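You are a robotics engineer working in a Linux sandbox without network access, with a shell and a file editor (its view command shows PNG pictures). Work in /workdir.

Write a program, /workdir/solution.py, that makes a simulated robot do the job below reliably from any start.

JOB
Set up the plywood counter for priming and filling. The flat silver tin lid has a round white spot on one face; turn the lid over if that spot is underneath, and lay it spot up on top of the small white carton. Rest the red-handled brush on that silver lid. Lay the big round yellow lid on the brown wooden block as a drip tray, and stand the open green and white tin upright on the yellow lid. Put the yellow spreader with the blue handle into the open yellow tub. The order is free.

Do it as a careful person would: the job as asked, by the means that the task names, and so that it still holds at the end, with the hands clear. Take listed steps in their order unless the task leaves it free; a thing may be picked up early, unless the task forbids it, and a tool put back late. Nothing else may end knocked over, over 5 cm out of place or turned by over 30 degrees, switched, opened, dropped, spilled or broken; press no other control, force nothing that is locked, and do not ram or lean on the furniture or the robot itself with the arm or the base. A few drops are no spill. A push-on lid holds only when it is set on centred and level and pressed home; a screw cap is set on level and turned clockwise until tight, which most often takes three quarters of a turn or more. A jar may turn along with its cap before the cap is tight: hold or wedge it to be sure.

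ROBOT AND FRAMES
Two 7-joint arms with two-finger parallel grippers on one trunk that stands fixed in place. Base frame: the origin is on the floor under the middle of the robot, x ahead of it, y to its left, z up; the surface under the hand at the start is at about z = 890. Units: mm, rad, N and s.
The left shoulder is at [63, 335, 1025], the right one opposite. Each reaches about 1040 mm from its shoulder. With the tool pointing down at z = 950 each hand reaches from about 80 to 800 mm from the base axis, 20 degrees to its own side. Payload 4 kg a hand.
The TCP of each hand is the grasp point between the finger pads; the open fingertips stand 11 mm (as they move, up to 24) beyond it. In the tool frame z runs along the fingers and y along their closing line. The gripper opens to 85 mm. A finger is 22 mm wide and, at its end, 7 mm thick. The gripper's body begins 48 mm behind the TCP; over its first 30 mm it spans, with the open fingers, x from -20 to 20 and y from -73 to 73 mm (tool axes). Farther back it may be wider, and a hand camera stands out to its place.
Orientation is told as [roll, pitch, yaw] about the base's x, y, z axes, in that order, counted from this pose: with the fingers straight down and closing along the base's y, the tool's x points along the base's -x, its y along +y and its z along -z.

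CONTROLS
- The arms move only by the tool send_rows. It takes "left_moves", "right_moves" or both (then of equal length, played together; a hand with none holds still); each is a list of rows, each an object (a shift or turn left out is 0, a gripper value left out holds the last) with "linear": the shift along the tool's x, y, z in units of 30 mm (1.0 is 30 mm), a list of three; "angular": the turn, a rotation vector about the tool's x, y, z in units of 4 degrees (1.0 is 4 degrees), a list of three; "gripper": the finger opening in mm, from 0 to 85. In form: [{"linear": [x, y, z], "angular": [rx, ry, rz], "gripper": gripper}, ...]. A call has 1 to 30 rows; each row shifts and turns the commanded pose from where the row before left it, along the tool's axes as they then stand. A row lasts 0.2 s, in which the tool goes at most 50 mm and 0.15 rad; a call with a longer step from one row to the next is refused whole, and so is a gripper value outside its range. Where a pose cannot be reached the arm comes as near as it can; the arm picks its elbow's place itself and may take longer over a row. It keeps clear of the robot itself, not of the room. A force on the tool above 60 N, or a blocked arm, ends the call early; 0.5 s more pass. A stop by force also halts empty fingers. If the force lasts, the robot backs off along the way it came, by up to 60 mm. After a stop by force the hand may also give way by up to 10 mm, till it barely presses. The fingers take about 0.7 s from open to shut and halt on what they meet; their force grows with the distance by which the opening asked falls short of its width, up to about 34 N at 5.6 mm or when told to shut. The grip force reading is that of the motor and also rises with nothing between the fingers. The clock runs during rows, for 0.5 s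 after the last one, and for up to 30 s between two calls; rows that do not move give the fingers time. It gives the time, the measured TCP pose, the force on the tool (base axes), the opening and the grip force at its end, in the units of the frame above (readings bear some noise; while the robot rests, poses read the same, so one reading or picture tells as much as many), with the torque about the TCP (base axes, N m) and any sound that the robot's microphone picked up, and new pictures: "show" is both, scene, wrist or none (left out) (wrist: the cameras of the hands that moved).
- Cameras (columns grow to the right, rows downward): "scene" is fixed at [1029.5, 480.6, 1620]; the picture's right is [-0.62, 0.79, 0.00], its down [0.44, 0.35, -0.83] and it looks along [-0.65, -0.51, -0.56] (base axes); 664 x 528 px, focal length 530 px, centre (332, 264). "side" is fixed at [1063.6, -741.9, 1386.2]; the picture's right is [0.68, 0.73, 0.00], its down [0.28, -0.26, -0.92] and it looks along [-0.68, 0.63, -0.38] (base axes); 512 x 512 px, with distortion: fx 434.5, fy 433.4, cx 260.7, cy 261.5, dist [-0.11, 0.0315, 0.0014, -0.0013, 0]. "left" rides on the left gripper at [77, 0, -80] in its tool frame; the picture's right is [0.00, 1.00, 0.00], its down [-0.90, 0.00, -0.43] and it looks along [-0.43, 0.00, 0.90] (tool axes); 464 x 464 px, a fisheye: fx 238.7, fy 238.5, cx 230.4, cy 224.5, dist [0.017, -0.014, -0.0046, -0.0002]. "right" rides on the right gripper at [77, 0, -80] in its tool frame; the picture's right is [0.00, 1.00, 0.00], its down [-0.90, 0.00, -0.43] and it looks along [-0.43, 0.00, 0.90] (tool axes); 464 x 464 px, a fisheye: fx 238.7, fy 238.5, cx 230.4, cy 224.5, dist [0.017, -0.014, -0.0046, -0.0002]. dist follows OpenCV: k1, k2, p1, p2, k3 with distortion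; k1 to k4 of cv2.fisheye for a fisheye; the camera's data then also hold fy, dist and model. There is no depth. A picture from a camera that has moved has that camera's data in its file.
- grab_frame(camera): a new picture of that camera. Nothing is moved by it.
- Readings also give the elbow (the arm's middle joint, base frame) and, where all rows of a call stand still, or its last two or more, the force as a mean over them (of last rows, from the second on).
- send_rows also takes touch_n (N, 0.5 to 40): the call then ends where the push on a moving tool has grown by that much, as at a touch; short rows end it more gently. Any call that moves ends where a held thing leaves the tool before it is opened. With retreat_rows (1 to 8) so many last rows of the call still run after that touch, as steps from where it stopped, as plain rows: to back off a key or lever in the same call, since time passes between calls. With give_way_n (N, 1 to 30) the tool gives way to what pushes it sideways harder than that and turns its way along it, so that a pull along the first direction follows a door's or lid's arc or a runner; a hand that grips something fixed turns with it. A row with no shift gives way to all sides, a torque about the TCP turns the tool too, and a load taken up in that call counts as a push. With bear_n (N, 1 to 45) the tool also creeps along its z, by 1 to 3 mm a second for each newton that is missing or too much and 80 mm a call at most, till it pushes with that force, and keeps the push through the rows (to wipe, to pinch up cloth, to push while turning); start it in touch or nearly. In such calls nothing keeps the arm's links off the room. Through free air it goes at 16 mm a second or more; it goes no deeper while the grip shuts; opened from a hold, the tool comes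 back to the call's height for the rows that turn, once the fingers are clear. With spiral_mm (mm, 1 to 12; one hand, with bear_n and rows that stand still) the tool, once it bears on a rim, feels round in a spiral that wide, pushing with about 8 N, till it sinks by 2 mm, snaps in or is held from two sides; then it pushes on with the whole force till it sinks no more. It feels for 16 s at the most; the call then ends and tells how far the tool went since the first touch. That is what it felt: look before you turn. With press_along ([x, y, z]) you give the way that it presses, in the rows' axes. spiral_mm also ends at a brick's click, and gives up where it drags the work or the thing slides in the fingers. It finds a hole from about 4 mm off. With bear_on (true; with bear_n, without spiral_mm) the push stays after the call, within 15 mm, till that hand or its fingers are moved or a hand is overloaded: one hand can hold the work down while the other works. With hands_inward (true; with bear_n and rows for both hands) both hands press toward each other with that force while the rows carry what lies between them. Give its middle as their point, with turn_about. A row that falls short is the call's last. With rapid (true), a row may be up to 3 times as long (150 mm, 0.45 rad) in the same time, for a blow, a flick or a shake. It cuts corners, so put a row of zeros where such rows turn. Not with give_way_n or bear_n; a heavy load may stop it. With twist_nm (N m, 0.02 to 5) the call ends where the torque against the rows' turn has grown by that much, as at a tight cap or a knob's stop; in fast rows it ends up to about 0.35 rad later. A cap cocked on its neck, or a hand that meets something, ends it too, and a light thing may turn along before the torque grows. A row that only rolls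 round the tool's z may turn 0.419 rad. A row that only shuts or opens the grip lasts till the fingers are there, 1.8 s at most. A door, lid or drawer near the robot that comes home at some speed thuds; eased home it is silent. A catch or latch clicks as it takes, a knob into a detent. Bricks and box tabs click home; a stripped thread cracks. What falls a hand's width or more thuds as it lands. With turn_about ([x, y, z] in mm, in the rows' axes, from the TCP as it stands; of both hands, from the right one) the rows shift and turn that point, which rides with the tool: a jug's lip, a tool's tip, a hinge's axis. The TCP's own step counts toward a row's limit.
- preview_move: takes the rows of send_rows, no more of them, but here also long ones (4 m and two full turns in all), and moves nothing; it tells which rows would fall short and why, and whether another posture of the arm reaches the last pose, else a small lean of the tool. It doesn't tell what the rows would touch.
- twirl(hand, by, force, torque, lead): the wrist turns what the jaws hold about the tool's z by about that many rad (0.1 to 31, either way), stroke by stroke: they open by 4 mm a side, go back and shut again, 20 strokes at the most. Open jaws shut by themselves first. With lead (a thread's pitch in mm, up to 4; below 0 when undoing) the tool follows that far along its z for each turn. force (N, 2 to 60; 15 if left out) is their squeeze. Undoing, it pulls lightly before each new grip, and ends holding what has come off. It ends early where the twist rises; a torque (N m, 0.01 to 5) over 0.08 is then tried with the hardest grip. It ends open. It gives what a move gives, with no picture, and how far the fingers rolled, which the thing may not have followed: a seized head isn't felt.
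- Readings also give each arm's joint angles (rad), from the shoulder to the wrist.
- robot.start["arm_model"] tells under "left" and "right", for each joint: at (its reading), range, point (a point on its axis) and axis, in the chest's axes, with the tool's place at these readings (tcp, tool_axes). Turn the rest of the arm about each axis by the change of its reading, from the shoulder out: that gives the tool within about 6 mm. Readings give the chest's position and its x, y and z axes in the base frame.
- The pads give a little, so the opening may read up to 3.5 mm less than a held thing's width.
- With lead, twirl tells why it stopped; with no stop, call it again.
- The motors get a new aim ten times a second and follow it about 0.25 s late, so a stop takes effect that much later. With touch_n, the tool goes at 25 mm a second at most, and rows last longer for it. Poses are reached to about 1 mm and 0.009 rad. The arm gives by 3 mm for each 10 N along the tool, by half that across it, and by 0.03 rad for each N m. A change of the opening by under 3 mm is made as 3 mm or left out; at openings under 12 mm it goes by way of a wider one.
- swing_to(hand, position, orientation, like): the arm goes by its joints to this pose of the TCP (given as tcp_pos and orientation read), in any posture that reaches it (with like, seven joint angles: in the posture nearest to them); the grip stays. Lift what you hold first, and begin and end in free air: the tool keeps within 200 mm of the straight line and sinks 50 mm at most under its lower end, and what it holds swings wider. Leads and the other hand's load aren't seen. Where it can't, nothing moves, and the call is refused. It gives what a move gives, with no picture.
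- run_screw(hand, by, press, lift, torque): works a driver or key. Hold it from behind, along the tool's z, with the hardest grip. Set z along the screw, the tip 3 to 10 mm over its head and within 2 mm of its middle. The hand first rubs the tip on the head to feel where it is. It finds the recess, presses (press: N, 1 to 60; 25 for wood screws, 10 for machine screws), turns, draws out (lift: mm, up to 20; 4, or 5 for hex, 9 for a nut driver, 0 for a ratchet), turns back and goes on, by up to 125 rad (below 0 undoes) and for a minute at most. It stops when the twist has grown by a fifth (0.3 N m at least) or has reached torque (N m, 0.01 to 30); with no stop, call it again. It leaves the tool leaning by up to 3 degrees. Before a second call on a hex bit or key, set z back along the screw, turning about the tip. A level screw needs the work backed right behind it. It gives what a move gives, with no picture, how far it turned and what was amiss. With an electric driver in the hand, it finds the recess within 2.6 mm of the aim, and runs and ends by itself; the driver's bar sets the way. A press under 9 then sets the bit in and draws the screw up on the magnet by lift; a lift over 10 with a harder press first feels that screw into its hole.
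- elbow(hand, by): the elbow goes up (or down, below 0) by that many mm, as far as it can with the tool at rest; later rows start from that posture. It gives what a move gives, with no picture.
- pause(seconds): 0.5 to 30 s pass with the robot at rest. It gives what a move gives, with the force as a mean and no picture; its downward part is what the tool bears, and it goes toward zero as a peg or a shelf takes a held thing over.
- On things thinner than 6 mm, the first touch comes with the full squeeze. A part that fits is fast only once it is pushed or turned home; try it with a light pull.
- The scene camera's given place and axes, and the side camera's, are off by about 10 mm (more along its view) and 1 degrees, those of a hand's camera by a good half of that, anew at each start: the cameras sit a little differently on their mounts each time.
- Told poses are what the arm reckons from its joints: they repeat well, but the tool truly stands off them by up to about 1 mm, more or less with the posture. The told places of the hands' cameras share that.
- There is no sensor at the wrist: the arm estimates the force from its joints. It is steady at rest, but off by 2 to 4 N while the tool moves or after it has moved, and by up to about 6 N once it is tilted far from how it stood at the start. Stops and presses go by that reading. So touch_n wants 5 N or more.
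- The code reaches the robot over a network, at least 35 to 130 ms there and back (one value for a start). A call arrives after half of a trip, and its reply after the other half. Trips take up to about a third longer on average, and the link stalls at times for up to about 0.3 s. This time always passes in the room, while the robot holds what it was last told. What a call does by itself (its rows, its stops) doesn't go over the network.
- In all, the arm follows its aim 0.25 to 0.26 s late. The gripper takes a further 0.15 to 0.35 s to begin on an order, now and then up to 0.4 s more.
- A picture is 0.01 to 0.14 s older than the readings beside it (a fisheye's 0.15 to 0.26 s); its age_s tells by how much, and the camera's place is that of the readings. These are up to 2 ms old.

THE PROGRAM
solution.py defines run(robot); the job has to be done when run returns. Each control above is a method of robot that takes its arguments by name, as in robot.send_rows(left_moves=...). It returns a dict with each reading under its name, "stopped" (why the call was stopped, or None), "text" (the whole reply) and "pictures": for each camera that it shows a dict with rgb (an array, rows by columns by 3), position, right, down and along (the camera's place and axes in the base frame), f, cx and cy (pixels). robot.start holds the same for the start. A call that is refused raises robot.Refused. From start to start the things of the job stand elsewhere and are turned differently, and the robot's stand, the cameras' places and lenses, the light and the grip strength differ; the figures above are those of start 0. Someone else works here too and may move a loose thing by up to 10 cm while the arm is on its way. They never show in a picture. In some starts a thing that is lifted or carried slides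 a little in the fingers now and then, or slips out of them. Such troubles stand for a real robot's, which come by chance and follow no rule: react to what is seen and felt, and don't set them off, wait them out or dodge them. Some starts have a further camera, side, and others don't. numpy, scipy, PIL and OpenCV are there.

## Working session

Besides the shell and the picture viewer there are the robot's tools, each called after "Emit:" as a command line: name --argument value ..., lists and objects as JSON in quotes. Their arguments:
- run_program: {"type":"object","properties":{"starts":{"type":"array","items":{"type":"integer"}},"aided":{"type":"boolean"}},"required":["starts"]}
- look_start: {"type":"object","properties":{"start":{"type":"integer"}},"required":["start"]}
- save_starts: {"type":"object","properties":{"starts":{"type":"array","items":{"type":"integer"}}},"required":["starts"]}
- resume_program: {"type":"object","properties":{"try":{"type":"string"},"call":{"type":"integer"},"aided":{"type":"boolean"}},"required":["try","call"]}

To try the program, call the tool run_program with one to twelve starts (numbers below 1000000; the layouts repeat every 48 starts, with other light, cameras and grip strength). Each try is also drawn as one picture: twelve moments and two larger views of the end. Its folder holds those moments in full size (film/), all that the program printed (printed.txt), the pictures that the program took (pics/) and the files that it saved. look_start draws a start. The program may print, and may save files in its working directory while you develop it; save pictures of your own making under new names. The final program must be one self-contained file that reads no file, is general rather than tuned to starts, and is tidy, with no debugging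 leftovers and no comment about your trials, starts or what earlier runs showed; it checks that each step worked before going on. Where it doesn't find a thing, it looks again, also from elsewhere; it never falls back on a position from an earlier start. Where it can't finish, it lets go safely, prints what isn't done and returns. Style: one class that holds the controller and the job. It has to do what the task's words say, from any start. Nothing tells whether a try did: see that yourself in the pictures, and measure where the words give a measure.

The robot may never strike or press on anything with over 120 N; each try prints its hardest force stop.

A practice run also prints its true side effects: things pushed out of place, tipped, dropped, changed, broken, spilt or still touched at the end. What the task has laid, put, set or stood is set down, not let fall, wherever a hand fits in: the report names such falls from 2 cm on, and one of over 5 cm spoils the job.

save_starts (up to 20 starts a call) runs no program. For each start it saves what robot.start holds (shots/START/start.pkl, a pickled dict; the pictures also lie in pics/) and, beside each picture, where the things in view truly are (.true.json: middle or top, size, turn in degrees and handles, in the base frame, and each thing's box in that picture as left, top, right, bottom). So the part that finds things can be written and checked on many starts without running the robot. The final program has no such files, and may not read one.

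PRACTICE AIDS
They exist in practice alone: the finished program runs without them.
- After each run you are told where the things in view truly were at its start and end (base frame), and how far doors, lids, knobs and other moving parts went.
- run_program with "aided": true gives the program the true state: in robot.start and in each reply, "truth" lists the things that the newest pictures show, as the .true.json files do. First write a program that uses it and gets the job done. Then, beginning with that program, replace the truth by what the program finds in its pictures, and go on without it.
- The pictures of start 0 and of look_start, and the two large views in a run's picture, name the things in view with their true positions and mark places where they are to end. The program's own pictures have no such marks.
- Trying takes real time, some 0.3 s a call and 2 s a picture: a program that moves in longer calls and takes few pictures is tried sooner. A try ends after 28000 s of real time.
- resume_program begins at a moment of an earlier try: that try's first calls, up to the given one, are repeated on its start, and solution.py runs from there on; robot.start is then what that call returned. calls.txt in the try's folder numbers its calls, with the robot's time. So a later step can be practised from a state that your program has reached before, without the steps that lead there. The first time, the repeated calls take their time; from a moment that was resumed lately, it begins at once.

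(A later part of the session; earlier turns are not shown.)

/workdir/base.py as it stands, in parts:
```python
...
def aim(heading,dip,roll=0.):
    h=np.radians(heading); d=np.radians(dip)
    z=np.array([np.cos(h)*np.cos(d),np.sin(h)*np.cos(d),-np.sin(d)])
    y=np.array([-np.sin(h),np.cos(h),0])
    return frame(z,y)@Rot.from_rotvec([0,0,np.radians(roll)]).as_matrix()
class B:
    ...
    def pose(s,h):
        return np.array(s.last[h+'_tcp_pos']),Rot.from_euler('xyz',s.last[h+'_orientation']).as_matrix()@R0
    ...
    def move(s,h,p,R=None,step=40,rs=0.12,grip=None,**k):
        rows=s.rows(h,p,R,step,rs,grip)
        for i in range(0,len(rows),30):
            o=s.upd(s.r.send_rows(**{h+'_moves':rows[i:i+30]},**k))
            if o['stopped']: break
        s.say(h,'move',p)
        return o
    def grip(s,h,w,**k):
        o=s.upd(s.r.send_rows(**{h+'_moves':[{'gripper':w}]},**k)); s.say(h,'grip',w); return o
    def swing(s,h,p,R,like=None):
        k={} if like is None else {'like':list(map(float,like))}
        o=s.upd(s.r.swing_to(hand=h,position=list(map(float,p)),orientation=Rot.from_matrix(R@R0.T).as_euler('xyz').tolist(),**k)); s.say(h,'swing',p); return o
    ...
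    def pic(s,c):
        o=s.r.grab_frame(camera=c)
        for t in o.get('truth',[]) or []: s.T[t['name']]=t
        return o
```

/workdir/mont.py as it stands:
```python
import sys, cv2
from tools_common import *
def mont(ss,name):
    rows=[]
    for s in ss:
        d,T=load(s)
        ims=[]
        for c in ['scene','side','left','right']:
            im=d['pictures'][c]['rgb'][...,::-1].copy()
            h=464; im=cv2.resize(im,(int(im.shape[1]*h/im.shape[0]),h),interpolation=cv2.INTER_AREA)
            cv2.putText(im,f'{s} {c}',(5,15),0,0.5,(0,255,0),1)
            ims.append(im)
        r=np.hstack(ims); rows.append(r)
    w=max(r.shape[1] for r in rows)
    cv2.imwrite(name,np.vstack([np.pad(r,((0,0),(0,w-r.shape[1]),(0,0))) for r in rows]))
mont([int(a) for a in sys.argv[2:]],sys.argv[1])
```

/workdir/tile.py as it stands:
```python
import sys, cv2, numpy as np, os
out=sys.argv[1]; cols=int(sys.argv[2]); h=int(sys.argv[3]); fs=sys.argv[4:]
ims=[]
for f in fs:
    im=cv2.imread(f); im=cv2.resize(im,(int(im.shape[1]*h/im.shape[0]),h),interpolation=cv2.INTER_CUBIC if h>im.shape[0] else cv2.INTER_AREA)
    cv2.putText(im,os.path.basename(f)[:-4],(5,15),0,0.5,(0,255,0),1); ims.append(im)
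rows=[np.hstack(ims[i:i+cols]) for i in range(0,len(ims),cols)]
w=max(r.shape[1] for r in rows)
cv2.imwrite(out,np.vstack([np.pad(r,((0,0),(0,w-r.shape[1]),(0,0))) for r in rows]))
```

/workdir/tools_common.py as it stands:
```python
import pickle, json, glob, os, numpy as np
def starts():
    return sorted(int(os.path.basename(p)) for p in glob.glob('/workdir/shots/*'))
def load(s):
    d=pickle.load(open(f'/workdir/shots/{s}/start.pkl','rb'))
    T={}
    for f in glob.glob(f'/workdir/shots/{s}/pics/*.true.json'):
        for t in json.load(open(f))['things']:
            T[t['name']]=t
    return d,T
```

View /workdir/v/a.png

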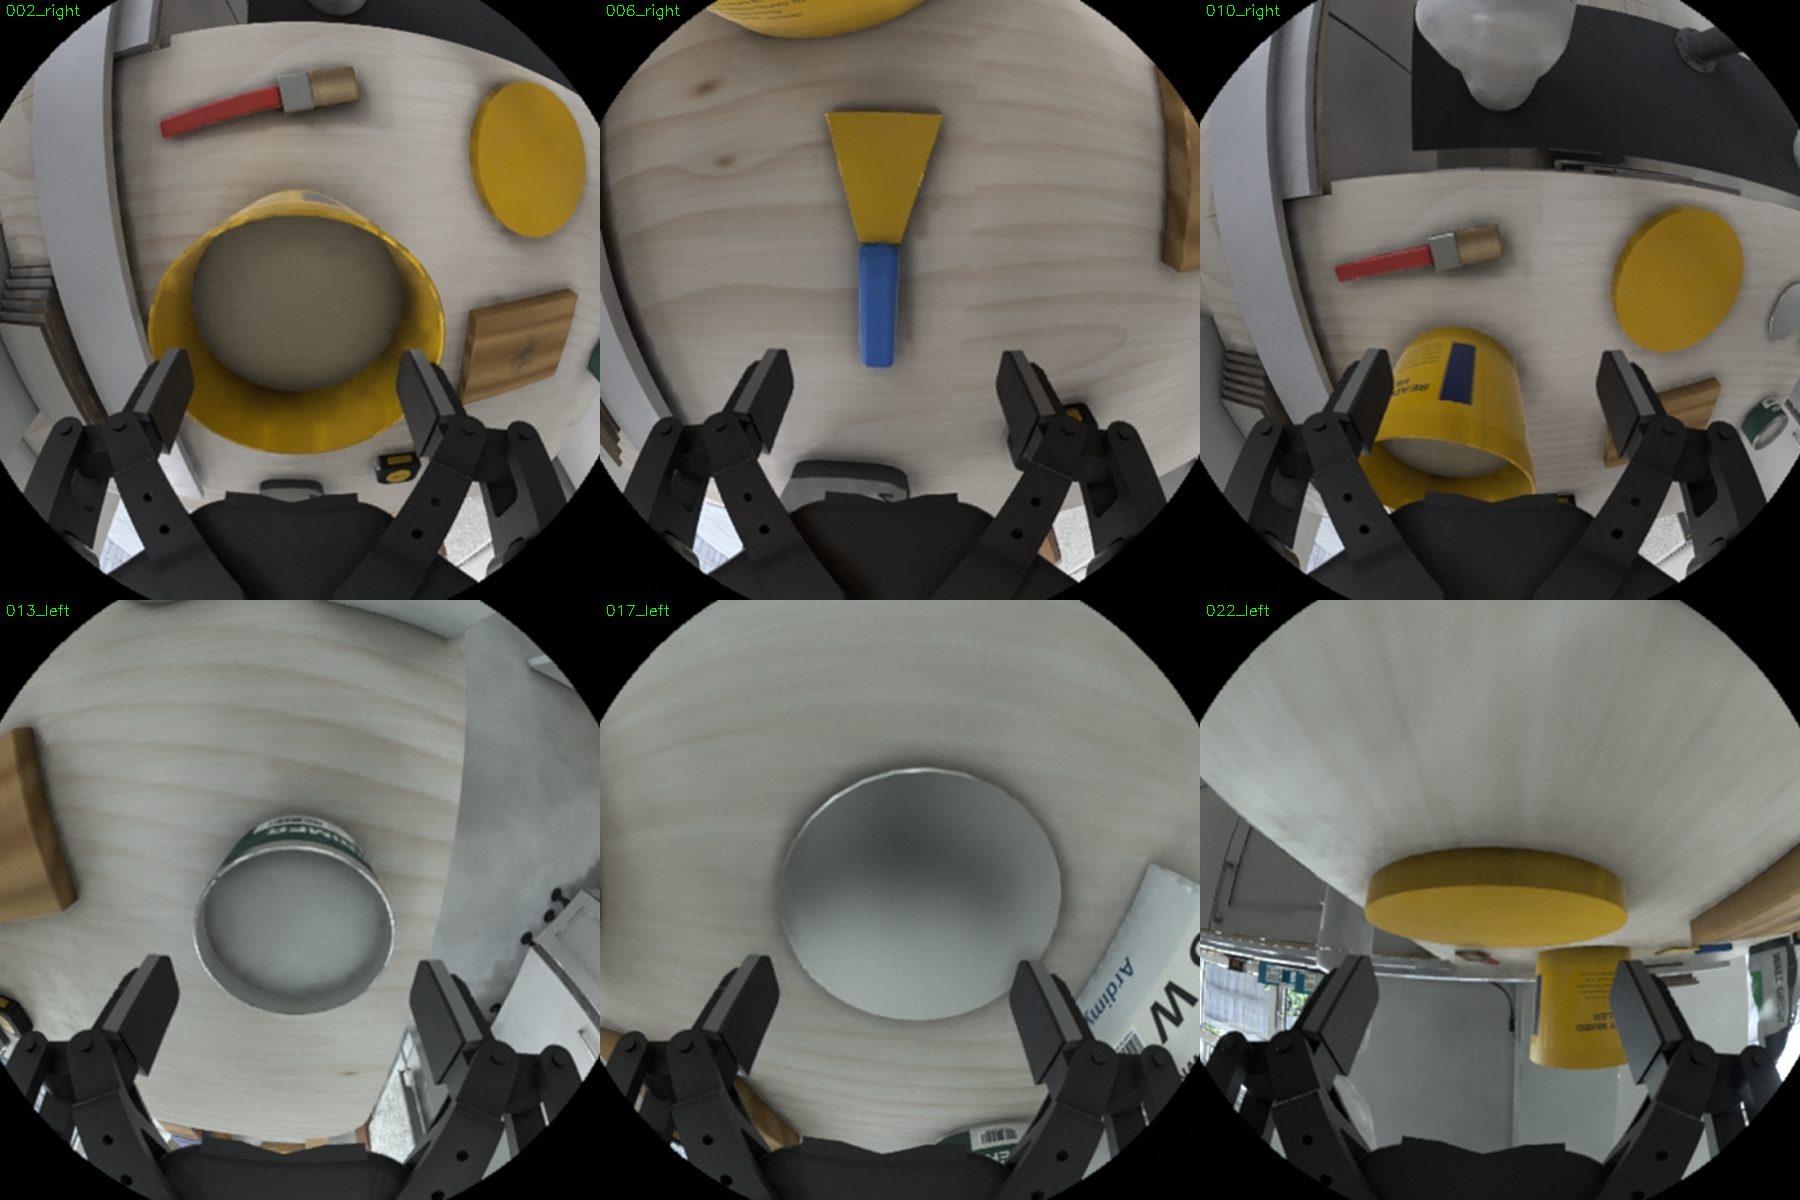

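```bash
cd /workdir
cat > cam.py <<'E'
import numpy as np, cv2, json
def loadpic(f):
    c=json.load(open(f[:-4]+'.json')); c={k:(np.array(v) if isinstance(v,list) else v) for k,v in c.items()}
    c['rgb']=cv2.imread(f)[...,::-1].copy(); return c
def project(c,P):
    Q=(np.asarray(P,float)-c['position'])@np.array([c['right'],c['down'],c['along']]).T
    x,y,z=Q[...,0],Q[...,1],Q[...,2]
    if c.get('model')=='fisheye':
        r=np.hypot(x,y)+1e-9; t=np.arctan2(r,z); k=c['dist']; t2=t*t
        s=t*(1+t2*(k[0]+t2*(k[1]+t2*(k[2]+t2*k[3]))))/r; s=np.where(t<1.2,s,1e3); u,v=x*s,y*s
    else:
        u,v=x/z,y/z
        if 'dist' in c:
            k=c['dist']; r2=u*u+v*v; g=1+r2*(k[0]+r2*(k[1]+r2*k[4]))
            u,v=u*g+2*k[2]*u*v+k[3]*(r2+2*u*u),v*g+k[2]*(r2+2*v*v)+2*k[3]*u*v
    return np.stack([c['cx']+c['f']*u,c['cy']+c.get('fy',c['f'])*v],-1)
def ortho(c,z,xr=(-200,1300),yr=(-750,750),res=2.,grid=True):
    xs=np.arange(xr[1],xr[0],-res); ys=np.arange(yr[1],yr[0],-res)
    X,Y=np.meshgrid(xs,ys,indexing='ij'); uv=project(c,np.stack([X,Y,np.full_like(X,z)],-1)).astype(np.float32)
    im=cv2.remap(c['rgb'],uv[...,0],uv[...,1],cv2.INTER_LINEAR)
    if grid:
        for x in range(int(np.ceil(xr[0]/100))*100,xr[1],100):
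            r=int((xr[1]-x)/res); im[r,::3]=(0,255,0); cv2.putText(im,str(x),(2,r),0,0.35,(255,0,0),1)
        for y in range(int(np.ceil(yr[0]/100))*100,yr[1],100):
            q=int((yr[1]-y)/res); im[::3,q]=(0,255,0); cv2.putText(im,str(y),(q,10),0,0.35,(255,0,0),1)
    return im
E
python3 -c "
from cam import *; from tools_common import *
ims=[]
for s,c,z in [(0,'left',890),(0,'right',890),(19,'scene',890),(10,'right',740),(10,'left',740),(13,'scene',890)]:
    d,T=load(s); ims.append(ortho(d['pictures'][c],z,res=2.4))
cv2.imwrite('v/a.png',np.vstack([np.hstack(ims[:3]),np.hstack(ims[3:])])[...,::-1])
"
```

```text
Traceback (most recent call last):
  File "<string>", line 5, in <module>
    d,T=load(s); ims.append(ortho(d['pictures'][c],z,res=2.4))
                            ~~~~~^^^^^^^^^^^^^^^^^^^^^^^^^^^^
  File "/workdir/cam.py", line 23, in ortho
    r=int((xr[1]-x)/res); im[r,::3]=(0,255,0); cv2.putText(im,str(x),(2,r),0,0.35,(255,0,0),1)
                          ~~^^^^^^^
IndexError: index 625 is out of bounds for axis 0 with size 625
```

View /workdir/v/a.png

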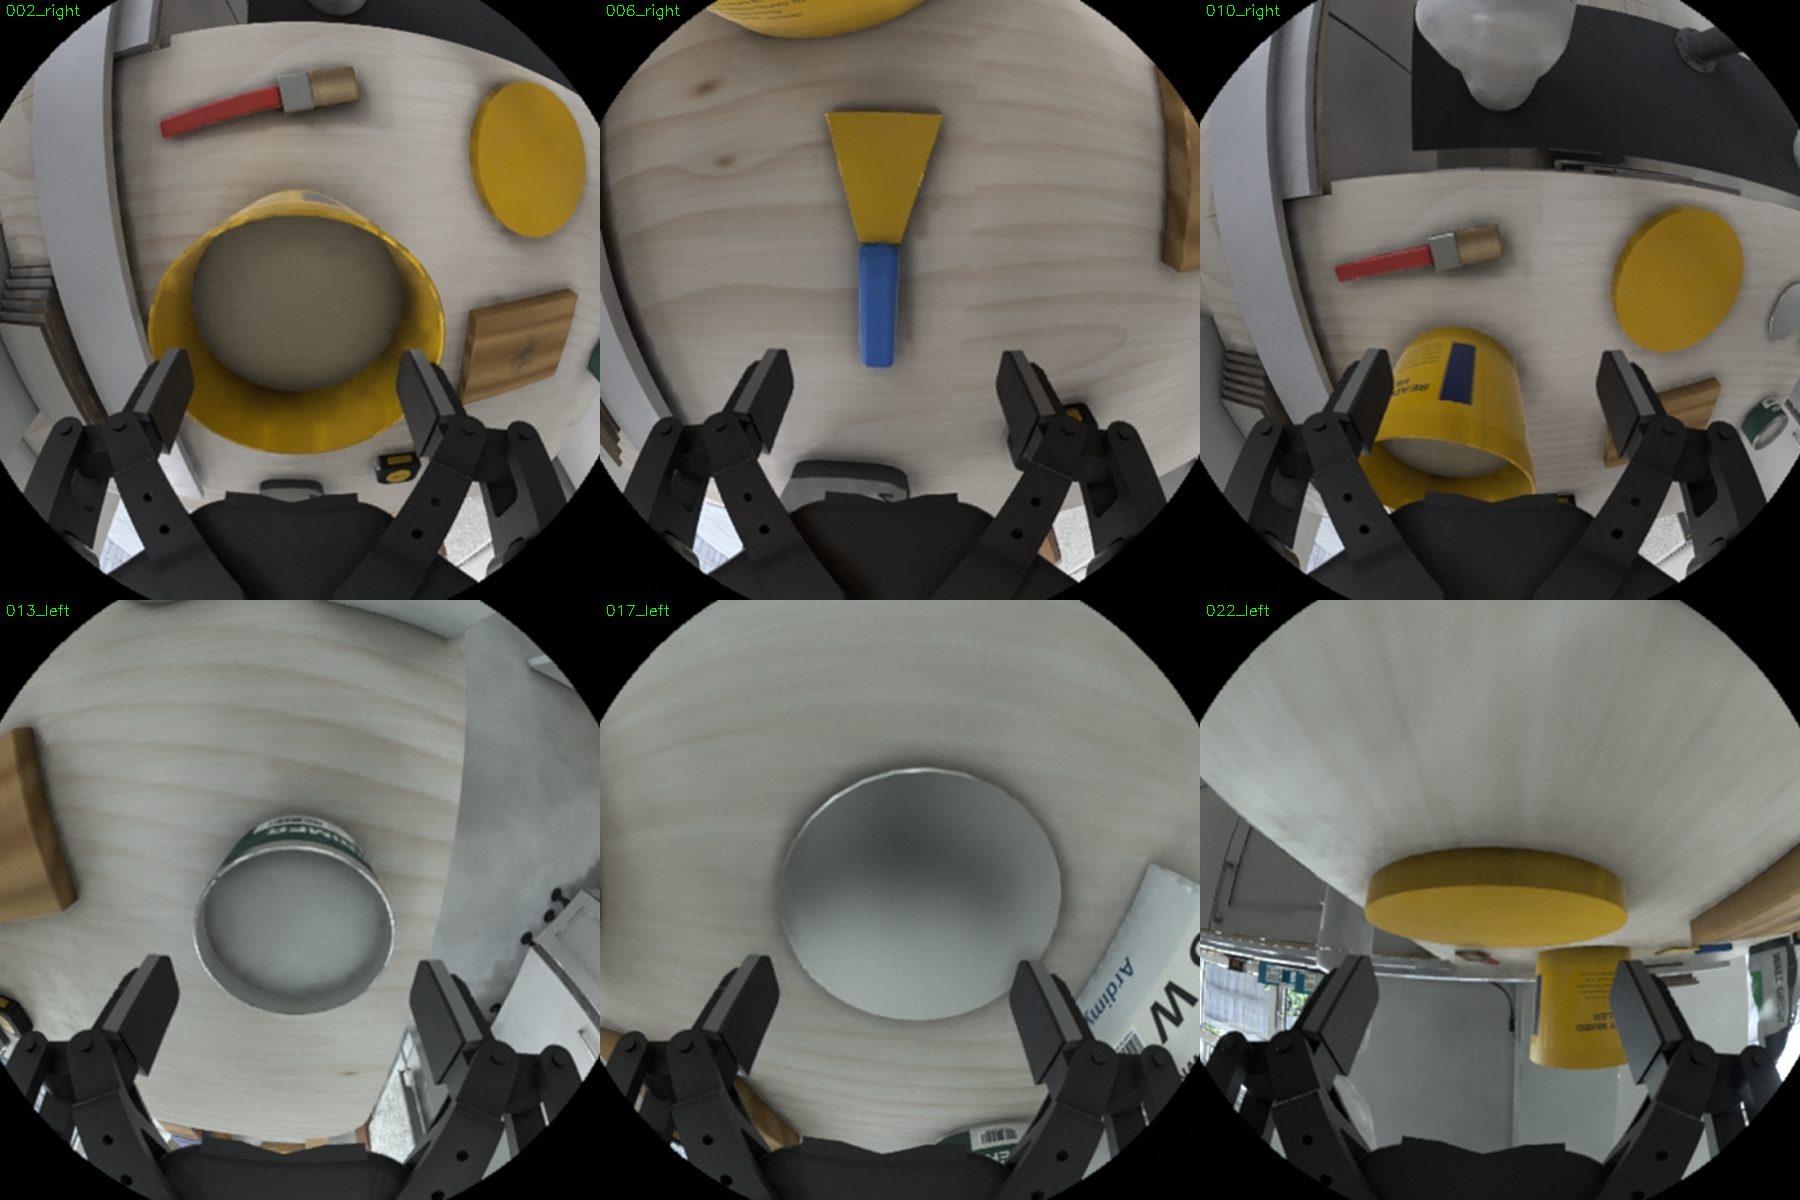

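```bash
cd /workdir; sed -i 's|r=int((xr\[1\]-x)/res);|r=min(len(xs)-1,int((xr[1]-x)/res));|; s|q=int((yr\[1\]-y)/res);|q=min(len(ys)-1,int((yr[1]-y)/res));|' cam.py; rm v/a.png; python3 -c "
from cam import *; from tools_common import *
ims=[]
for s,c,z in [(0,'left',890),(0,'right',890),(19,'scene',890),(10,'right',740),(10,'left',740),(13,'scene',890)]:
    d,T=load(s); ims.append(ortho(d['pictures'][c],z,res=2.7))
cv2.imwrite('v/a.png',np.vstack([np.hstack(ims[:3]),np.hstack(ims[3:])])[...,::-1])
"
```

```text
(no output)
```

View /workdir/v/a.png

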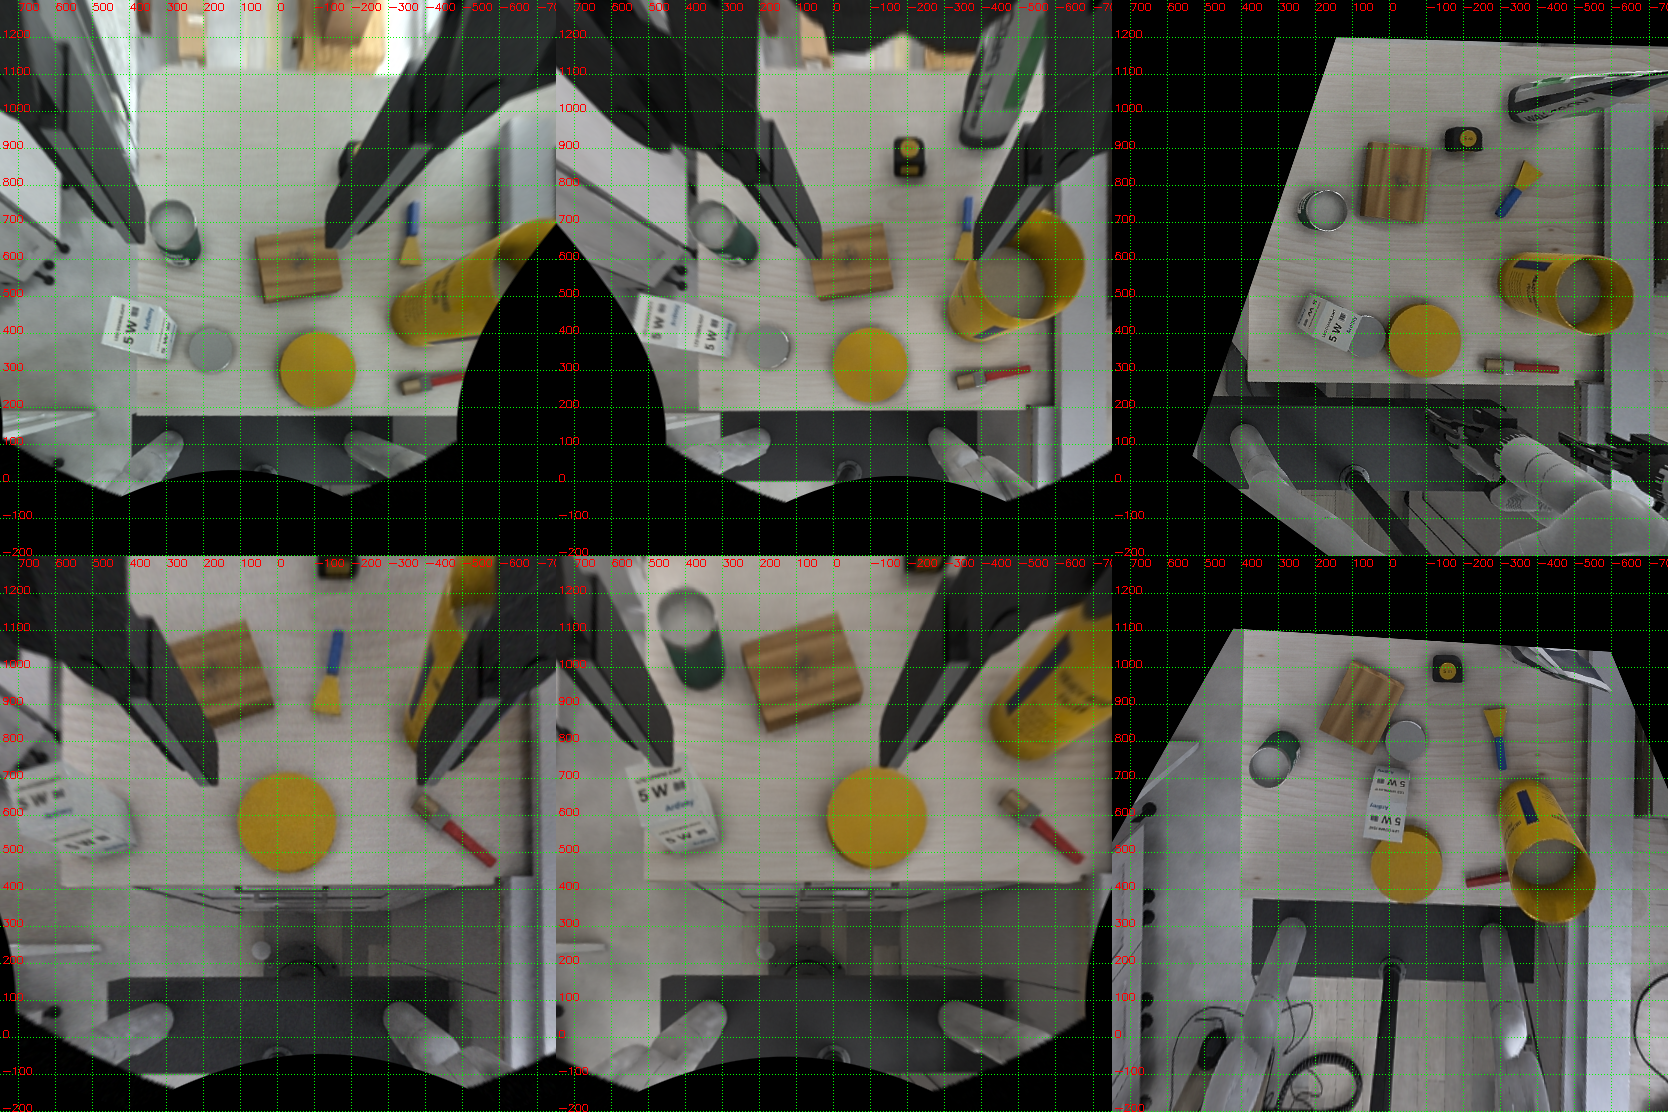

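```bash
cd /workdir
cat > exp.py <<'E'
def run(robot):
    b=B(robot); T=b.T
    C=lambda n:np.array(T[n]['centre'])
    y=C('filler tub lid'); l=C('primer tin lid'); tin=C('primer tin'); tub=C('yellow filler tub')
    b.move('right',[400,-300,1300],aim(0,90))
    # left hand level, closing horizontally, seen from the right camera
    b.swing('left',[450,-100,1060],aim(-70,0,180))
    b.swing('right',[400,-130,1280],aim(20,60,180))
    b.pic('right'); b.grip('left',20); b.pic('right')
    b.move('left',[450,-100,1060],aim(-70,0,90)); b.pic('right'); b.pic('side'); b.pic('scene')
    b.swing('right',[400,-300,1250],aim(0,90,180))
    b.swing('left',[450,150,1150],aim(0,90,180))
    # drag silver lid
    b.move('left',[l[0],l[1],950],aim(0,90,180),grip=0)
    b.move('left',[l[0],l[1],900],touch_n=5,step=5)
    p,R=b.pose('left')
    b.move('left',p+[100,-30,0],step=10,bear_n=6); b.pic('left'); print(C('primer tin lid'))
    p,R=b.pose('left')
    b.move('left',p+[-100,0,0],step=15,bear_n=12); b.pic('left'); print(C('primer tin lid'))
    p,R=b.pose('left'); b.move('left',p+[0,0,150])
    # tin
    R=aim(0,90,180); g=tin+[0,-51,0]
    b.move('left',[g[0],g[1],1050],R,grip=30)
    b.move('left',[g[0],g[1],955],R); print(robot.pause(seconds=1)['left_contact_force'])
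    b.grip('left',0)
    b.move('left',[g[0],g[1],985],R,step=10); o=robot.pause(seconds=1); print(o['left_contact_force'],o['left_moment']); b.pic('left'); print(T['primer tin'])
    robot.pause(seconds=10); b.pic('scene'); print(T['primer tin'])
    b.move('left',[g[0],g[1],945],R,step=5,touch_n=6); b.grip('left',30); b.move('left',[g[0],g[1],1100],R)
    # tub floor
    b.grip('right',0)
    b.move('right',[tub[0]-25,tub[1],1150],aim(0,90,180))
    b.move('right',[tub[0]-25,tub[1],1000],aim(0,90,180),step=20)
    o=b.move('right',[tub[0]-25,tub[1],890],touch_n=6,step=5); b.pic('scene'); b.pic('right')
    p,R=b.pose('right'); b.move('right',p+[0,0,5]); 
    b.move('right',[tub[0]-25,tub[1],1200])
    b.move('left',[y[0],y[1]+100,1100],R,grip=0)
    b.move('left',[y[0],y[1],970],R)
    b.move('left',[y[0],y[1],900],touch_n=5,step=5)
    p,R=b.pose('left')
    b.move('left',p+[-60,0,0],step=10,bear_n=8); b.pic('left'); print(T['filler tub lid'])
    p,R=b.pose('left'); b.move('left',p+[0,0,150])
E
cat base.py exp.py > solution.py
```

```text
(no output)
```

Emit:
run_program --starts '[0]' --aided true

```text
start 0: the program ran to its end; ended at 93 s after 45 calls; force stops 0; side effects: none; picture: runs/005_start0/film.png
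truly, at the start (base frame, mm): primer tin lid middle [360.0, 173.0, 894.0], turned -12.0 degrees; downlight box middle [390.0, 318.0, 945.0], turned -12.0 degrees; filler tub lid middle [310.0, -100.0, 906.0], turned -90.0 degrees; oak worktop offcut middle [579.0, -48.0, 903.0], turned 100.0 degrees; primer tin middle [628.0, 254.0, 925.0], turned -137.0 degrees; plastic spreader middle [673.0, -356.0, 898.0], turned 177.0 degrees; yellow filler tub middle [457.0, -387.0, 979.0], turned -75.0 degrees; paint brush middle [282.0, -430.0, 896.0], turned 101.0 degrees
truly, at the end (base frame, mm): 
l changed by as much as was asked; the commanded pose now lies on the row's line, as far along as the tool got
69.4 left grip 30 -> [628.3, 203.7, 955.4] F [-1.6, 0.5, 1.1] w 30.0 0.2 q [-2.53, -0.9, -2.09, 1.07, -0.75, 1.53, 0.25] 
70.9 left move [ 628.  203. 1100.] -> [627.5, 202.5, 1100.1] F [-1.3, -1.5, -0.8] w 30.0 0.1 q [-2.66, -0.82, -2.07, 0.63, -0.75, 1.92, 0.12] 
72.7 right grip 0 -> [399.7, -300.0, 1250.1] F [-0.2, 1.2, -1.1] w 0.0 26.9 q [-0.38, 0.15, -0.59, 1.06, 0.09, 1.96, -0.18] 
74.0 right move [ 432. -387. 1150.] -> [432.2, -387.3, 1149.6] F [-1.0, 0.9, -0.2] w 0.0 27.4 q [-0.55, 0.18, -0.49, 1.35, 0.08, 1.63, 0.07] 
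76.2 right move [ 432. -387. 1000.] -> [432.5, -387.2, 999.8] F [-0.6, 0.4, -0.2] w 0.0 27.3 q [-0.52, 0.25, -0.46, 1.76, 0.12, 1.16, 0.02] 
80.4 right move [ 432. -387.  890.] -> [433.1, -387.5, 918.5] F [0.4, 0.4, 0.1] w 0.0 26.6 q [-0.51, 0.36, -0.46, 1.92, 0.21, 0.91, -0.06] stopped in row 18 (right hand): the force on the tool changed by as much as was asked; the commanded pose now lies on the row's line, as far along as the tool got
81.3 right move [ 433. -388.  924.] -> [431.7, -387.5, 923.7] F [-0.1, 0.8, -0.5] w 0.0 27.0 q [-0.51, 0.35, -0.47, 1.91, 0.2, 0.92, -0.05] 
83.2 right move [ 432. -387. 1200.] -> [432.6, -387.4, 1199.8] F [0.6, -0.2, -0.6] w 0.0 27.2 q [-0.5, 0.19, -0.46, 1.17, 0.09, 1.79, 0.07] 
85.8 left move [ 310.    0. 1100.] -> [309.8, 0.3, 1100.2] F [-2.0, 0.9, 0.1] w 0.0 27.1 q [-1.44, -0.52, -1.74, 1.39, -0.51, 1.65, -0.37] 
88.1 left move [ 310. -100.  970.] -> [309.4, -99.2, 971.0] F [-1.7, -0.3, -2.3] w 0.0 27.2 q [-1.52, -0.74, -1.97, 1.42, -0.68, 1.42, -0.45] 
90.6 left move [ 310. -100.  900.] -> [309.5, -99.4, 934.7] F [-0.9, 1.2, 1.8] w 0.0 27.8 q [-1.54, -0.77, -2.03, 1.48, -0.7, 1.33, -0.43] stopped in row 10 (left hand): the force on the tool changed by as much as was asked; the commanded pose now lies on the row's line, as far along as the tool got
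91.7 left move [250. -99. 935.] -> [295.5, -99.8, 934.7] F [-1.4, -0.5, 2.1] w 0.0 27.0 q [-1.52, -0.73, -2.07, 1.51, -0.66, 1.29, -0.48] stopped in row 3 (left hand): the arm was blocked (arm near the robot's body); the commanded pose is now the measured one
{'name': 'filler tub lid', 'centre': [310.0, -100.0, 906.0], 'size': [194.0, 194.0, 9.0], 'yaw': -90.0, 'tilt': 0, 'foot_top_z': [902.0, 911.0]}
93.1 left move [ 296. -100. 1085.] -> [295.5, -99.9, 1085.1] F [-2.8, -0.5, -0.9] w 0.0 27.5 q [-1.55, -0.61, -2.01, 1.17, -0.55, 1.66, -0.6]
```

```bash
cd /workdir; R=runs/005_start0; head -32 $R/printed.txt | cut -c1-190; ls $R/pics/*.png | xargs -n1 basename | tr '\n' ' '; python3 -c "
from cam import *; import glob
fs=[f for f in sorted(glob.glob('$R/pics/*right.png')) if '000_' not in f][:3]
ims=[]
d=np.array([np.cos(np.radians(-70)),np.sin(np.radians(-70)),0]); e=np.array([-d[1],d[0],0])
for f in fs:
    c=loadpic(f); a=np.arange(-330,50,.6); b=np.arange(-130,130,.6); A,Bb=np.meshgrid(a,b,indexing='ij')
    P=np.array([450,-100,1060])+A[...,None]*d+Bb[...,None]*e
    uv=project(c,P).astype(np.float32); im=cv2.remap(c['rgb'],uv[...,0],uv[...,1],cv2.INTER_CUBIC)
    im=(255*(im/255.)**.6).astype(np.uint8)
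    for v in range(-320,50,20): r=int((v+330)/.6); im[r,::4]=(0,255,0); cv2.putText(im,str(v),(0,r),0,.35,(255,0,0))
    for v in range(-120,130,20): r=int((v+130)/.6); im[::4,r]=(0,255,0); cv2.putText(im,str(v),(r-10,10),0,.35,(255,0,0))
    ims.append(im)
cv2.imwrite('v/a.png',np.hstack(ims)[...,::-1])
"
```

```text
1.1 right move [ 400 -300 1300] -> [372.2, -241.8, 1280.8] F [-0.8, 0.3, -0.1] w 85.2 0.1 q [0.3, 0.11, 0.04, 0.97, -0.01, 2.06, 2.88] 
10.5 left swing [ 450 -100 1060] -> [450.2, -99.9, 1059.7] F [1.1, 2.0, -3.2] w 85.2 0.1 q [-0.16, 0.85, -0.88, 2.27, 0.68, -0.99, 0.33] 
18.4 right swing [ 400 -130 1280] -> [400.3, -129.7, 1280.4] F [-1.2, 1.2, 0.6] w 85.2 0.1 q [-1.14, -0.44, -0.92, 1.33, -0.6, 1.57, 0.38] 
20.4 left grip 20 -> [450.1, -100.0, 1059.6] F [0.4, 3.7, -3.1] w 20.0 0.0 q [-0.16, 0.85, -0.88, 2.27, 0.68, -0.99, 0.33] 
23.8 left move [ 450 -100 1060] -> [450.1, -100.1, 1060.0] F [1.8, 2.5, -1.8] w 20.0 0.0 q [-0.34, 1.22, -1.33, 2.26, 0.35, -0.74, -0.62] 
26.8 right swing [ 400 -300 1250] -> [399.8, -299.8, 1250.2] F [-0.4, 0.9, -1.6] w 85.2 0.0 q [-0.38, 0.16, -0.59, 1.05, 0.09, 1.96, -0.18] 
34.7 left swing [ 450  150 1150] -> [450.2, 150.6, 1150.1] F [-1.3, 0.9, 1.0] w 20.0 0.0 q [-2.08, -0.45, -1.96, 1.17, -0.43, 1.76, -0.0] 
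36.5 left move [360. 173. 950.] -> [359.0, 172.6, 950.5] F [-0.6, 1.4, 0.7] w 0.0 26.2 q [-1.78, -0.41, -1.9, 1.96, -0.44, 1.09, 0.08] 
38.6 left move [360. 173. 900.] -> [359.6, 172.3, 922.5] F [-2.7, 1.4, 2.9] w 0.0 23.8 q [-1.83, -0.46, -1.94, 2.01, -0.5, 1.02, 0.14] stopped in row 8 (left hand): the force on the tool cha
41.4 left move [460. 142. 922.] -> [459.6, 142.6, 922.5] F [-3.9, 2.2, 5.3] w 0.0 23.9 q [-2.08, -0.66, -2.05, 1.69, -0.63, 1.19, 0.19] 
[458. 144. 894.]
43.4 left move [360. 143. 922.] -> [364.8, 141.9, 922.6] F [4.1, 0.9, 13.0] w 0.0 24.0 q [-1.78, -0.52, -1.92, 1.96, -0.57, 1.06, 0.12] 
[363. 143. 894.]
44.8 left move [ 365.  142. 1073.] -> [361.6, 142.0, 1067.0] F [-1.9, 0.3, -1.3] w 0.0 26.5 q [-1.6, -0.35, -1.73, 1.64, -0.35, 1.44, -0.1] 
47.5 left move [ 628.  203. 1050.] -> [627.0, 202.3, 1049.1] F [-1.9, -0.5, 0.4] w 30.0 0.0 q [-2.61, -0.83, -2.09, 0.83, -0.71, 1.76, 0.16] 
48.6 left move [628. 203. 955.] -> [628.5, 203.1, 955.1] F [-1.9, -0.6, 0.6] w 30.0 0.1 q [-2.54, -0.89, -2.11, 1.08, -0.73, 1.52, 0.26] 
[-1.2, -2.0, 1.2]
52.3 left grip 0 -> [628.5, 202.9, 955.0] F [-2.8, 1.1, 2.3] w 5.2 32.5 q [-2.53, -0.89, -2.1, 1.08, -0.73, 1.52, 0.26] 
53.7 left move [628. 203. 985.] -> [628.3, 203.2, 984.2] F [-0.6, 1.2, -5.7] w 5.2 32.6 q [-2.55, -0.87, -2.09, 1.02, -0.73, 1.59, 0.24] 
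[-0.5, 0.9, -5.2] [-0.3, -0.09, 0.01]
{'name': 'primer tin', 'centre': [628.0, 254.0, 925.0], 'size': [104.0, 104.0, 70.0], 'yaw': -137.0, 'tilt': 0, 'foot_top_z': [890.0, 960.0]}
{'name': 'primer tin', 'centre': [628.0, 254.0, 925.0], 'size': [104.0, 104.0, 70.0], 'yaw': -137.0, 'tilt': 0, 'foot_top_z': [890.0, 960.0]}
68.1 left move [628. 203. 945.] -> [628.9, 202.8, 955.2] F [-1.6, -0.2, -1.6] w 5.2 32.5 q [-2.52, -0.9, -2.09, 1.08, -0.74, 1.52, 0.25] stopped in row 8 (left hand): the force on the tool c
69.4 left grip 30 -> [628.3, 203.7, 955.4] F [-1.6, 0.5, 1.1] w 30.0 0.2 q [-2.53, -0.9, -2.09, 1.07, -0.75, 1.53, 0.25] 
70.9 left move [ 628.  203. 1100.] -> [627.5, 202.5, 1100.1] F [-1.3, -1.5, -0.8] w 30.0 0.1 q [-2.66, -0.82, -2.07, 0.63, -0.75, 1.92, 0.12] 
72.7 right grip 0 -> [399.7, -300.0, 1250.1] F [-0.2, 1.2, -1.1] w 0.0 26.9 q [-0.38, 0.15, -0.59, 1.06, 0.09, 1.96, -0.18] 
74.0 right move [ 432. -387. 1150.] -> [432.2, -387.3, 1149.6] F [-1.0, 0.9, -0.2] w 0.0 27.4 q [-0.55, 0.18, -0.49, 1.35, 0.08, 1.63, 0.07] 
76.2 right move [ 432. -387. 1000.] -> [432.5, -387.2, 999.8] F [-0.6, 0.4, -0.2] w 0.0 27.3 q [-0.52, 0.25, -0.46, 1.76, 0.12, 1.16, 0.02] 
80.4 right move [ 432. -387.  890.] -> [433.1, -387.5, 918.5] F [0.4, 0.4, 0.1] w 0.0 26.6 q [-0.51, 0.36, -0.46, 1.92, 0.21, 0.91, -0.06] stopped in row 18 (right hand): the force on the to
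81.3 right move [ 433. -388.  924.] -> [431.7, -387.5, 923.7] F [-0.1, 0.8, -0.5] w 0.0 27.0 q [-0.51, 0.35, -0.47, 1.91, 0.2, 0.92, -0.05] 
000_left.png 000_right.png 000_scene.png 000_side.png 006_right.png 008_right.png 011_right.png 012_side.png 013_scene.png 021_left.png 023_left.png 033_left.png 036_scene.png 046_scene.png 047_right.png 056_left.png 
```

View /workdir/v/a.png

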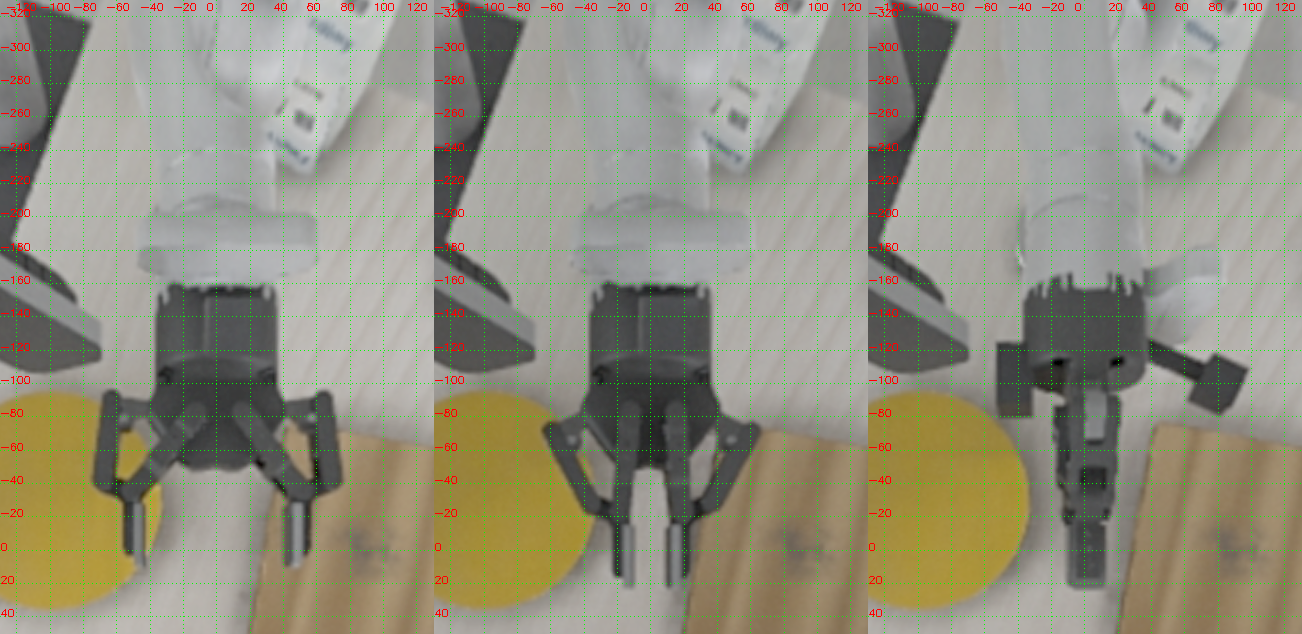

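```bash
cd /workdir
cat > kin.py <<'E'
import numpy as np
from scipy.spatial.transform import Rotation as Rot
class Arm:
    def __init__(s,start,h):
        m=start['arm_model'][h]; o=np.array(start['chest position'])
        s.at=np.array(m['at']); s.lim=np.array(m['range']); s.pt=np.array(m['point'])+o
        s.ax=np.array(m['axis']); s.ax/=np.linalg.norm(s.ax,axis=1)[:,None]
        s.tcp=np.array(m['tcp'])+o; s.R=Rot.from_matrix(np.array(m['tool_axes']).T).as_matrix()
        s.K=np.array([np.cross(np.eye(3),a) for a in s.ax]); s.K2=s.K@s.K
    def fk(s,q):
        q=np.atleast_2d(q); d=q-s.at; n=len(q)
        R=np.tile(np.eye(3),(n,1,1)); p=np.tile(s.pt[0],(n,1)); P=[];A=[]
        nxt=np.vstack([s.pt[1:],s.tcp])-s.pt
        for j in range(7):
            P.append(p); A.append(R@s.ax[j])
            R=R@(np.eye(3)+np.sin(d[:,j,None,None])*s.K[j]+(1-np.cos(d[:,j,None,None]))*s.K2[j])
            p=p+R@nxt[j]
        return p,R@s.R,np.stack(P,1),np.stack(A,1)
    def ik(s,p,R,q,it=40,m=0.1):
        q=np.atleast_2d(q).copy()
        for i in range(it):
            a,B,P,A=s.fk(q)
            e=np.hstack([(p-a)/300,Rot.from_matrix(R@B.transpose(0,2,1)).as_rotvec()])
            J=np.concatenate([np.cross(A,a[:,None]-P)/300,A],2)
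            dq=(J@np.linalg.solve(J.transpose(0,2,1)@J+0.003*np.eye(6),e[...,None]))[...,0]
            dq*=np.minimum(1,0.5/(np.abs(dq).max(1,keepdims=True)+1e-9))
            q=np.clip(q+dq,s.lim[:,0]+m,s.lim[:,1]-m)
        return q,np.linalg.norm(e,axis=1)<0.004
E
python3 -c "
from kin import *; from tools_common import *; from base import aim
import time
np.set_printoptions(precision=2,suppress=True,linewidth=150)
d,T=load(0); L=Arm(d,'left'); Rr=Arm(d,'right')
p,R,P,A=L.fk([-1.52, -0.73, -2.07, 1.51, -0.66, 1.29, -0.48]); print(p,P.round())
p,R,P,A=Rr.fk([-0.5, 0.19, -0.46, 1.17, 0.09, 1.79, 0.07]); print(p,P.round())
rng=np.random.default_rng(0)
for arm,nm in((Rr,'R'),(L,'L')):
  for y in (-150,-100,0):
    for hd in (-60,-40,-20,0,20,40,60):
      q,ok=arm.ik(np.array([150,y,900.]),aim(hd,0,90),rng.uniform(arm.lim[:,0],arm.lim[:,1],(60,7))*.8)
      q=q[ok]; 
      if len(q):
        mg=np.minimum(q-arm.lim[:,0],arm.lim[:,1]-q).min(1); i=mg.argmax(); P=arm.fk(q[i])[2][0]
        print(nm,y,hd,len(q),round(mg[i],2),q[i],P[3].round(),P[5].round())
"
```

```text
[[296.4  -98.46 935.45]] [[[  60.  330.  896.]
  [  55.  330. 1025.]
  [  41.  190. 1181.]
  [  31.   46. 1335.]
  [ 206.  -50. 1274.]
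  [ 296.  -96. 1245.]
  [ 296.  -98. 1077.]]]
[[ 433.24 -387.25 1200.93]] [[[  60. -330.  896.]
  [  57. -335. 1025.]
  [  89. -359. 1231.]
  [ 124. -372. 1438.]
  [ 327. -379. 1486.]
  [ 430. -386. 1510.]
  [ 432. -387. 1343.]]]
R -150 -60 20 0.43 [-0.9  -1.38 -2.22  1.76  0.06  1.61 -0.66] [-209.  -15. 1099.] [ -5. 118. 900.]
R -150 -40 26 0.61 [-0.59 -1.43 -2.13  1.92  0.06  1.39 -0.59] [-294. -109. 1076.] [-87.  49. 900.]
R -150 -20 26 0.43 [-0.28 -1.5  -2.08  2.1   0.03  1.14 -0.52] [-348. -229. 1048.] [-141.  -44.  900.]
R -150 0 21 0.23 [ 0.   -1.52 -2.13  2.3   0.06  0.88 -0.6 ] [-360. -346. 1041.] [-160. -150.  900.]
R -100 -60 18 0.31 [-0.99 -1.37 -2.27  1.58  0.11  1.74 -0.69] [-181.    6. 1104.] [ -5. 168. 900.]
R -100 -40 20 0.55 [ 2.47  1.36  0.9   1.8   0.15  1.49 -0.7 ] [-257.  -66. 1106.] [-87.  99. 900.]
R -100 -20 27 0.57 [-0.38 -1.49 -2.06  1.96  0.09  1.19 -0.53] [-336. -188. 1053.] [-141.    6.  900.]
R -100 0 24 0.34 [ 0.02 -1.8  -1.81  2.19 -0.28  0.93 -0.07] [-348. -350.  924.] [-160. -100.  900.]
R -100 20 7 0.1 [ 0.3  -1.84 -1.9   2.43 -0.42  0.62 -0.  ] [-321. -463.  906.] [-141. -206.  900.]
R 0 -40 17 0.37 [-0.77 -1.61 -1.88  1.39 -0.02  1.68 -0.31] [-252.  -49. 1002.] [-87. 199. 900.]
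R 0 -20 24 0.65 [-0.54 -1.55 -1.97  1.66  0.1   1.32 -0.42] [-309. -127. 1029.] [-141.  106.  900.]
R 0 0 25 0.58 [-0.28 -1.6  -1.93  1.95  0.09  0.93 -0.41] [-348. -228. 1007.] [-160.    0.  900.]
R 0 20 25 0.29 [-0.03 -1.73 -1.89  2.24 -0.05  0.49 -0.31] [-355. -331.  951.] [-141. -106.  900.]
L -150 -40 36 0.34 [-0.25 -1.85 -1.76  2.19  0.38 -0.03  2.43] [-333.  244.  901.] [-87.  49. 900.]
L -150 -20 37 0.67 [-0.51 -1.4  -2.18  1.86  0.85  0.77  2.13] [-310.  140. 1091.] [-141.  -44.  900.]
L -150 0 39 0.65 [ 2.39  1.3   0.69  1.52 -2.4  -1.32 -0.85] [-232.   47. 1134.] [-160. -150.  900.]
L -150 20 22 0.38 [-0.89 -1.5  -2.16  1.07  0.34  1.63  2.67] [-215.   12. 1048.] [-141. -256.  900.]
L -100 -40 24 0.21 [-0.11 -1.95 -1.74  2.32  1.22 -0.14  1.53] [-327.  299.  861.] [-87.  99. 900.]
L -100 -20 28 0.53 [-0.39 -1.44 -2.14  2.    0.78  0.68  2.13] [-332.  184. 1074.] [-141.    6.  900.]
L -100 0 38 0.68 [-0.62 -1.37 -2.25  1.65  0.57  1.14  2.38] [-286.  104. 1103.] [-160. -100.  900.]
L -100 20 30 0.44 [-0.79 -1.47 -2.16  1.29  0.32  1.52  2.61] [-245.   42. 1064.] [-141. -206.  900.]
L -100 40 4 0.11 [ 2.21  1.64  1.3   0.97 -0.01  1.93  2.86] [-182.  -12.  988.] [ -87. -299.  900.]
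L 0 -20 31 0.29 [-0.06 -1.67 -1.95  2.24  0.13  0.49  2.64] [-358.  319.  977.] [-141.  106.  900.]
L 0 0 30 0.58 [-0.38 -1.43 -2.15  1.95  0.38  0.98  2.41] [-334.  191. 1079.] [-160.   -0.  900.]
L 0 20 40 0.59 [2.46 1.29 0.74 1.7  0.44 1.42 2.3 ] [-251.   69. 1137.] [-141. -106.  900.]
L 0 40 21 0.33 [2.29 1.38 0.85 1.44 0.24 1.71 2.47] [-207.   13. 1099.] [ -87. -199.  900.]
```

```bash
cd /workdir; python3 -c "
from cam import *; from tools_common import *
ims=[]
for s,cn in [(10,'side'),(5,'side'),(16,'side'),(6,'scene')]:
    d,T=load(s); c=d['pictures'][cn]
    a=np.arange(500,-600,-2.5); b=np.arange(1900,500,-2.5); B,A=np.meshgrid(b,a,indexing='ij')
    uv=project(c,np.stack([A,0*A,B],-1)).astype(np.float32); im=cv2.remap(c['rgb'],uv[...,0],uv[...,1],cv2.INTER_LINEAR)
    im=(255*(im/255.)**.6).astype(np.uint8)
    for v in range(600,1900,100): r=int((1900-v)/2.5); im[r,::4]=(0,255,0); cv2.putText(im,str(v),(0,r),0,.35,(255,0,0))
    for v in range(-500,500,100): r=int((500-v)/2.5); im[::4,r]=(0,255,0); cv2.putText(im,str(v),(r-10,10),0,.35,(255,0,0))
    ims.append(im)
cv2.imwrite('v/a.png',np.hstack(ims)[...,::-1])
"
```

```text
(no output)
```

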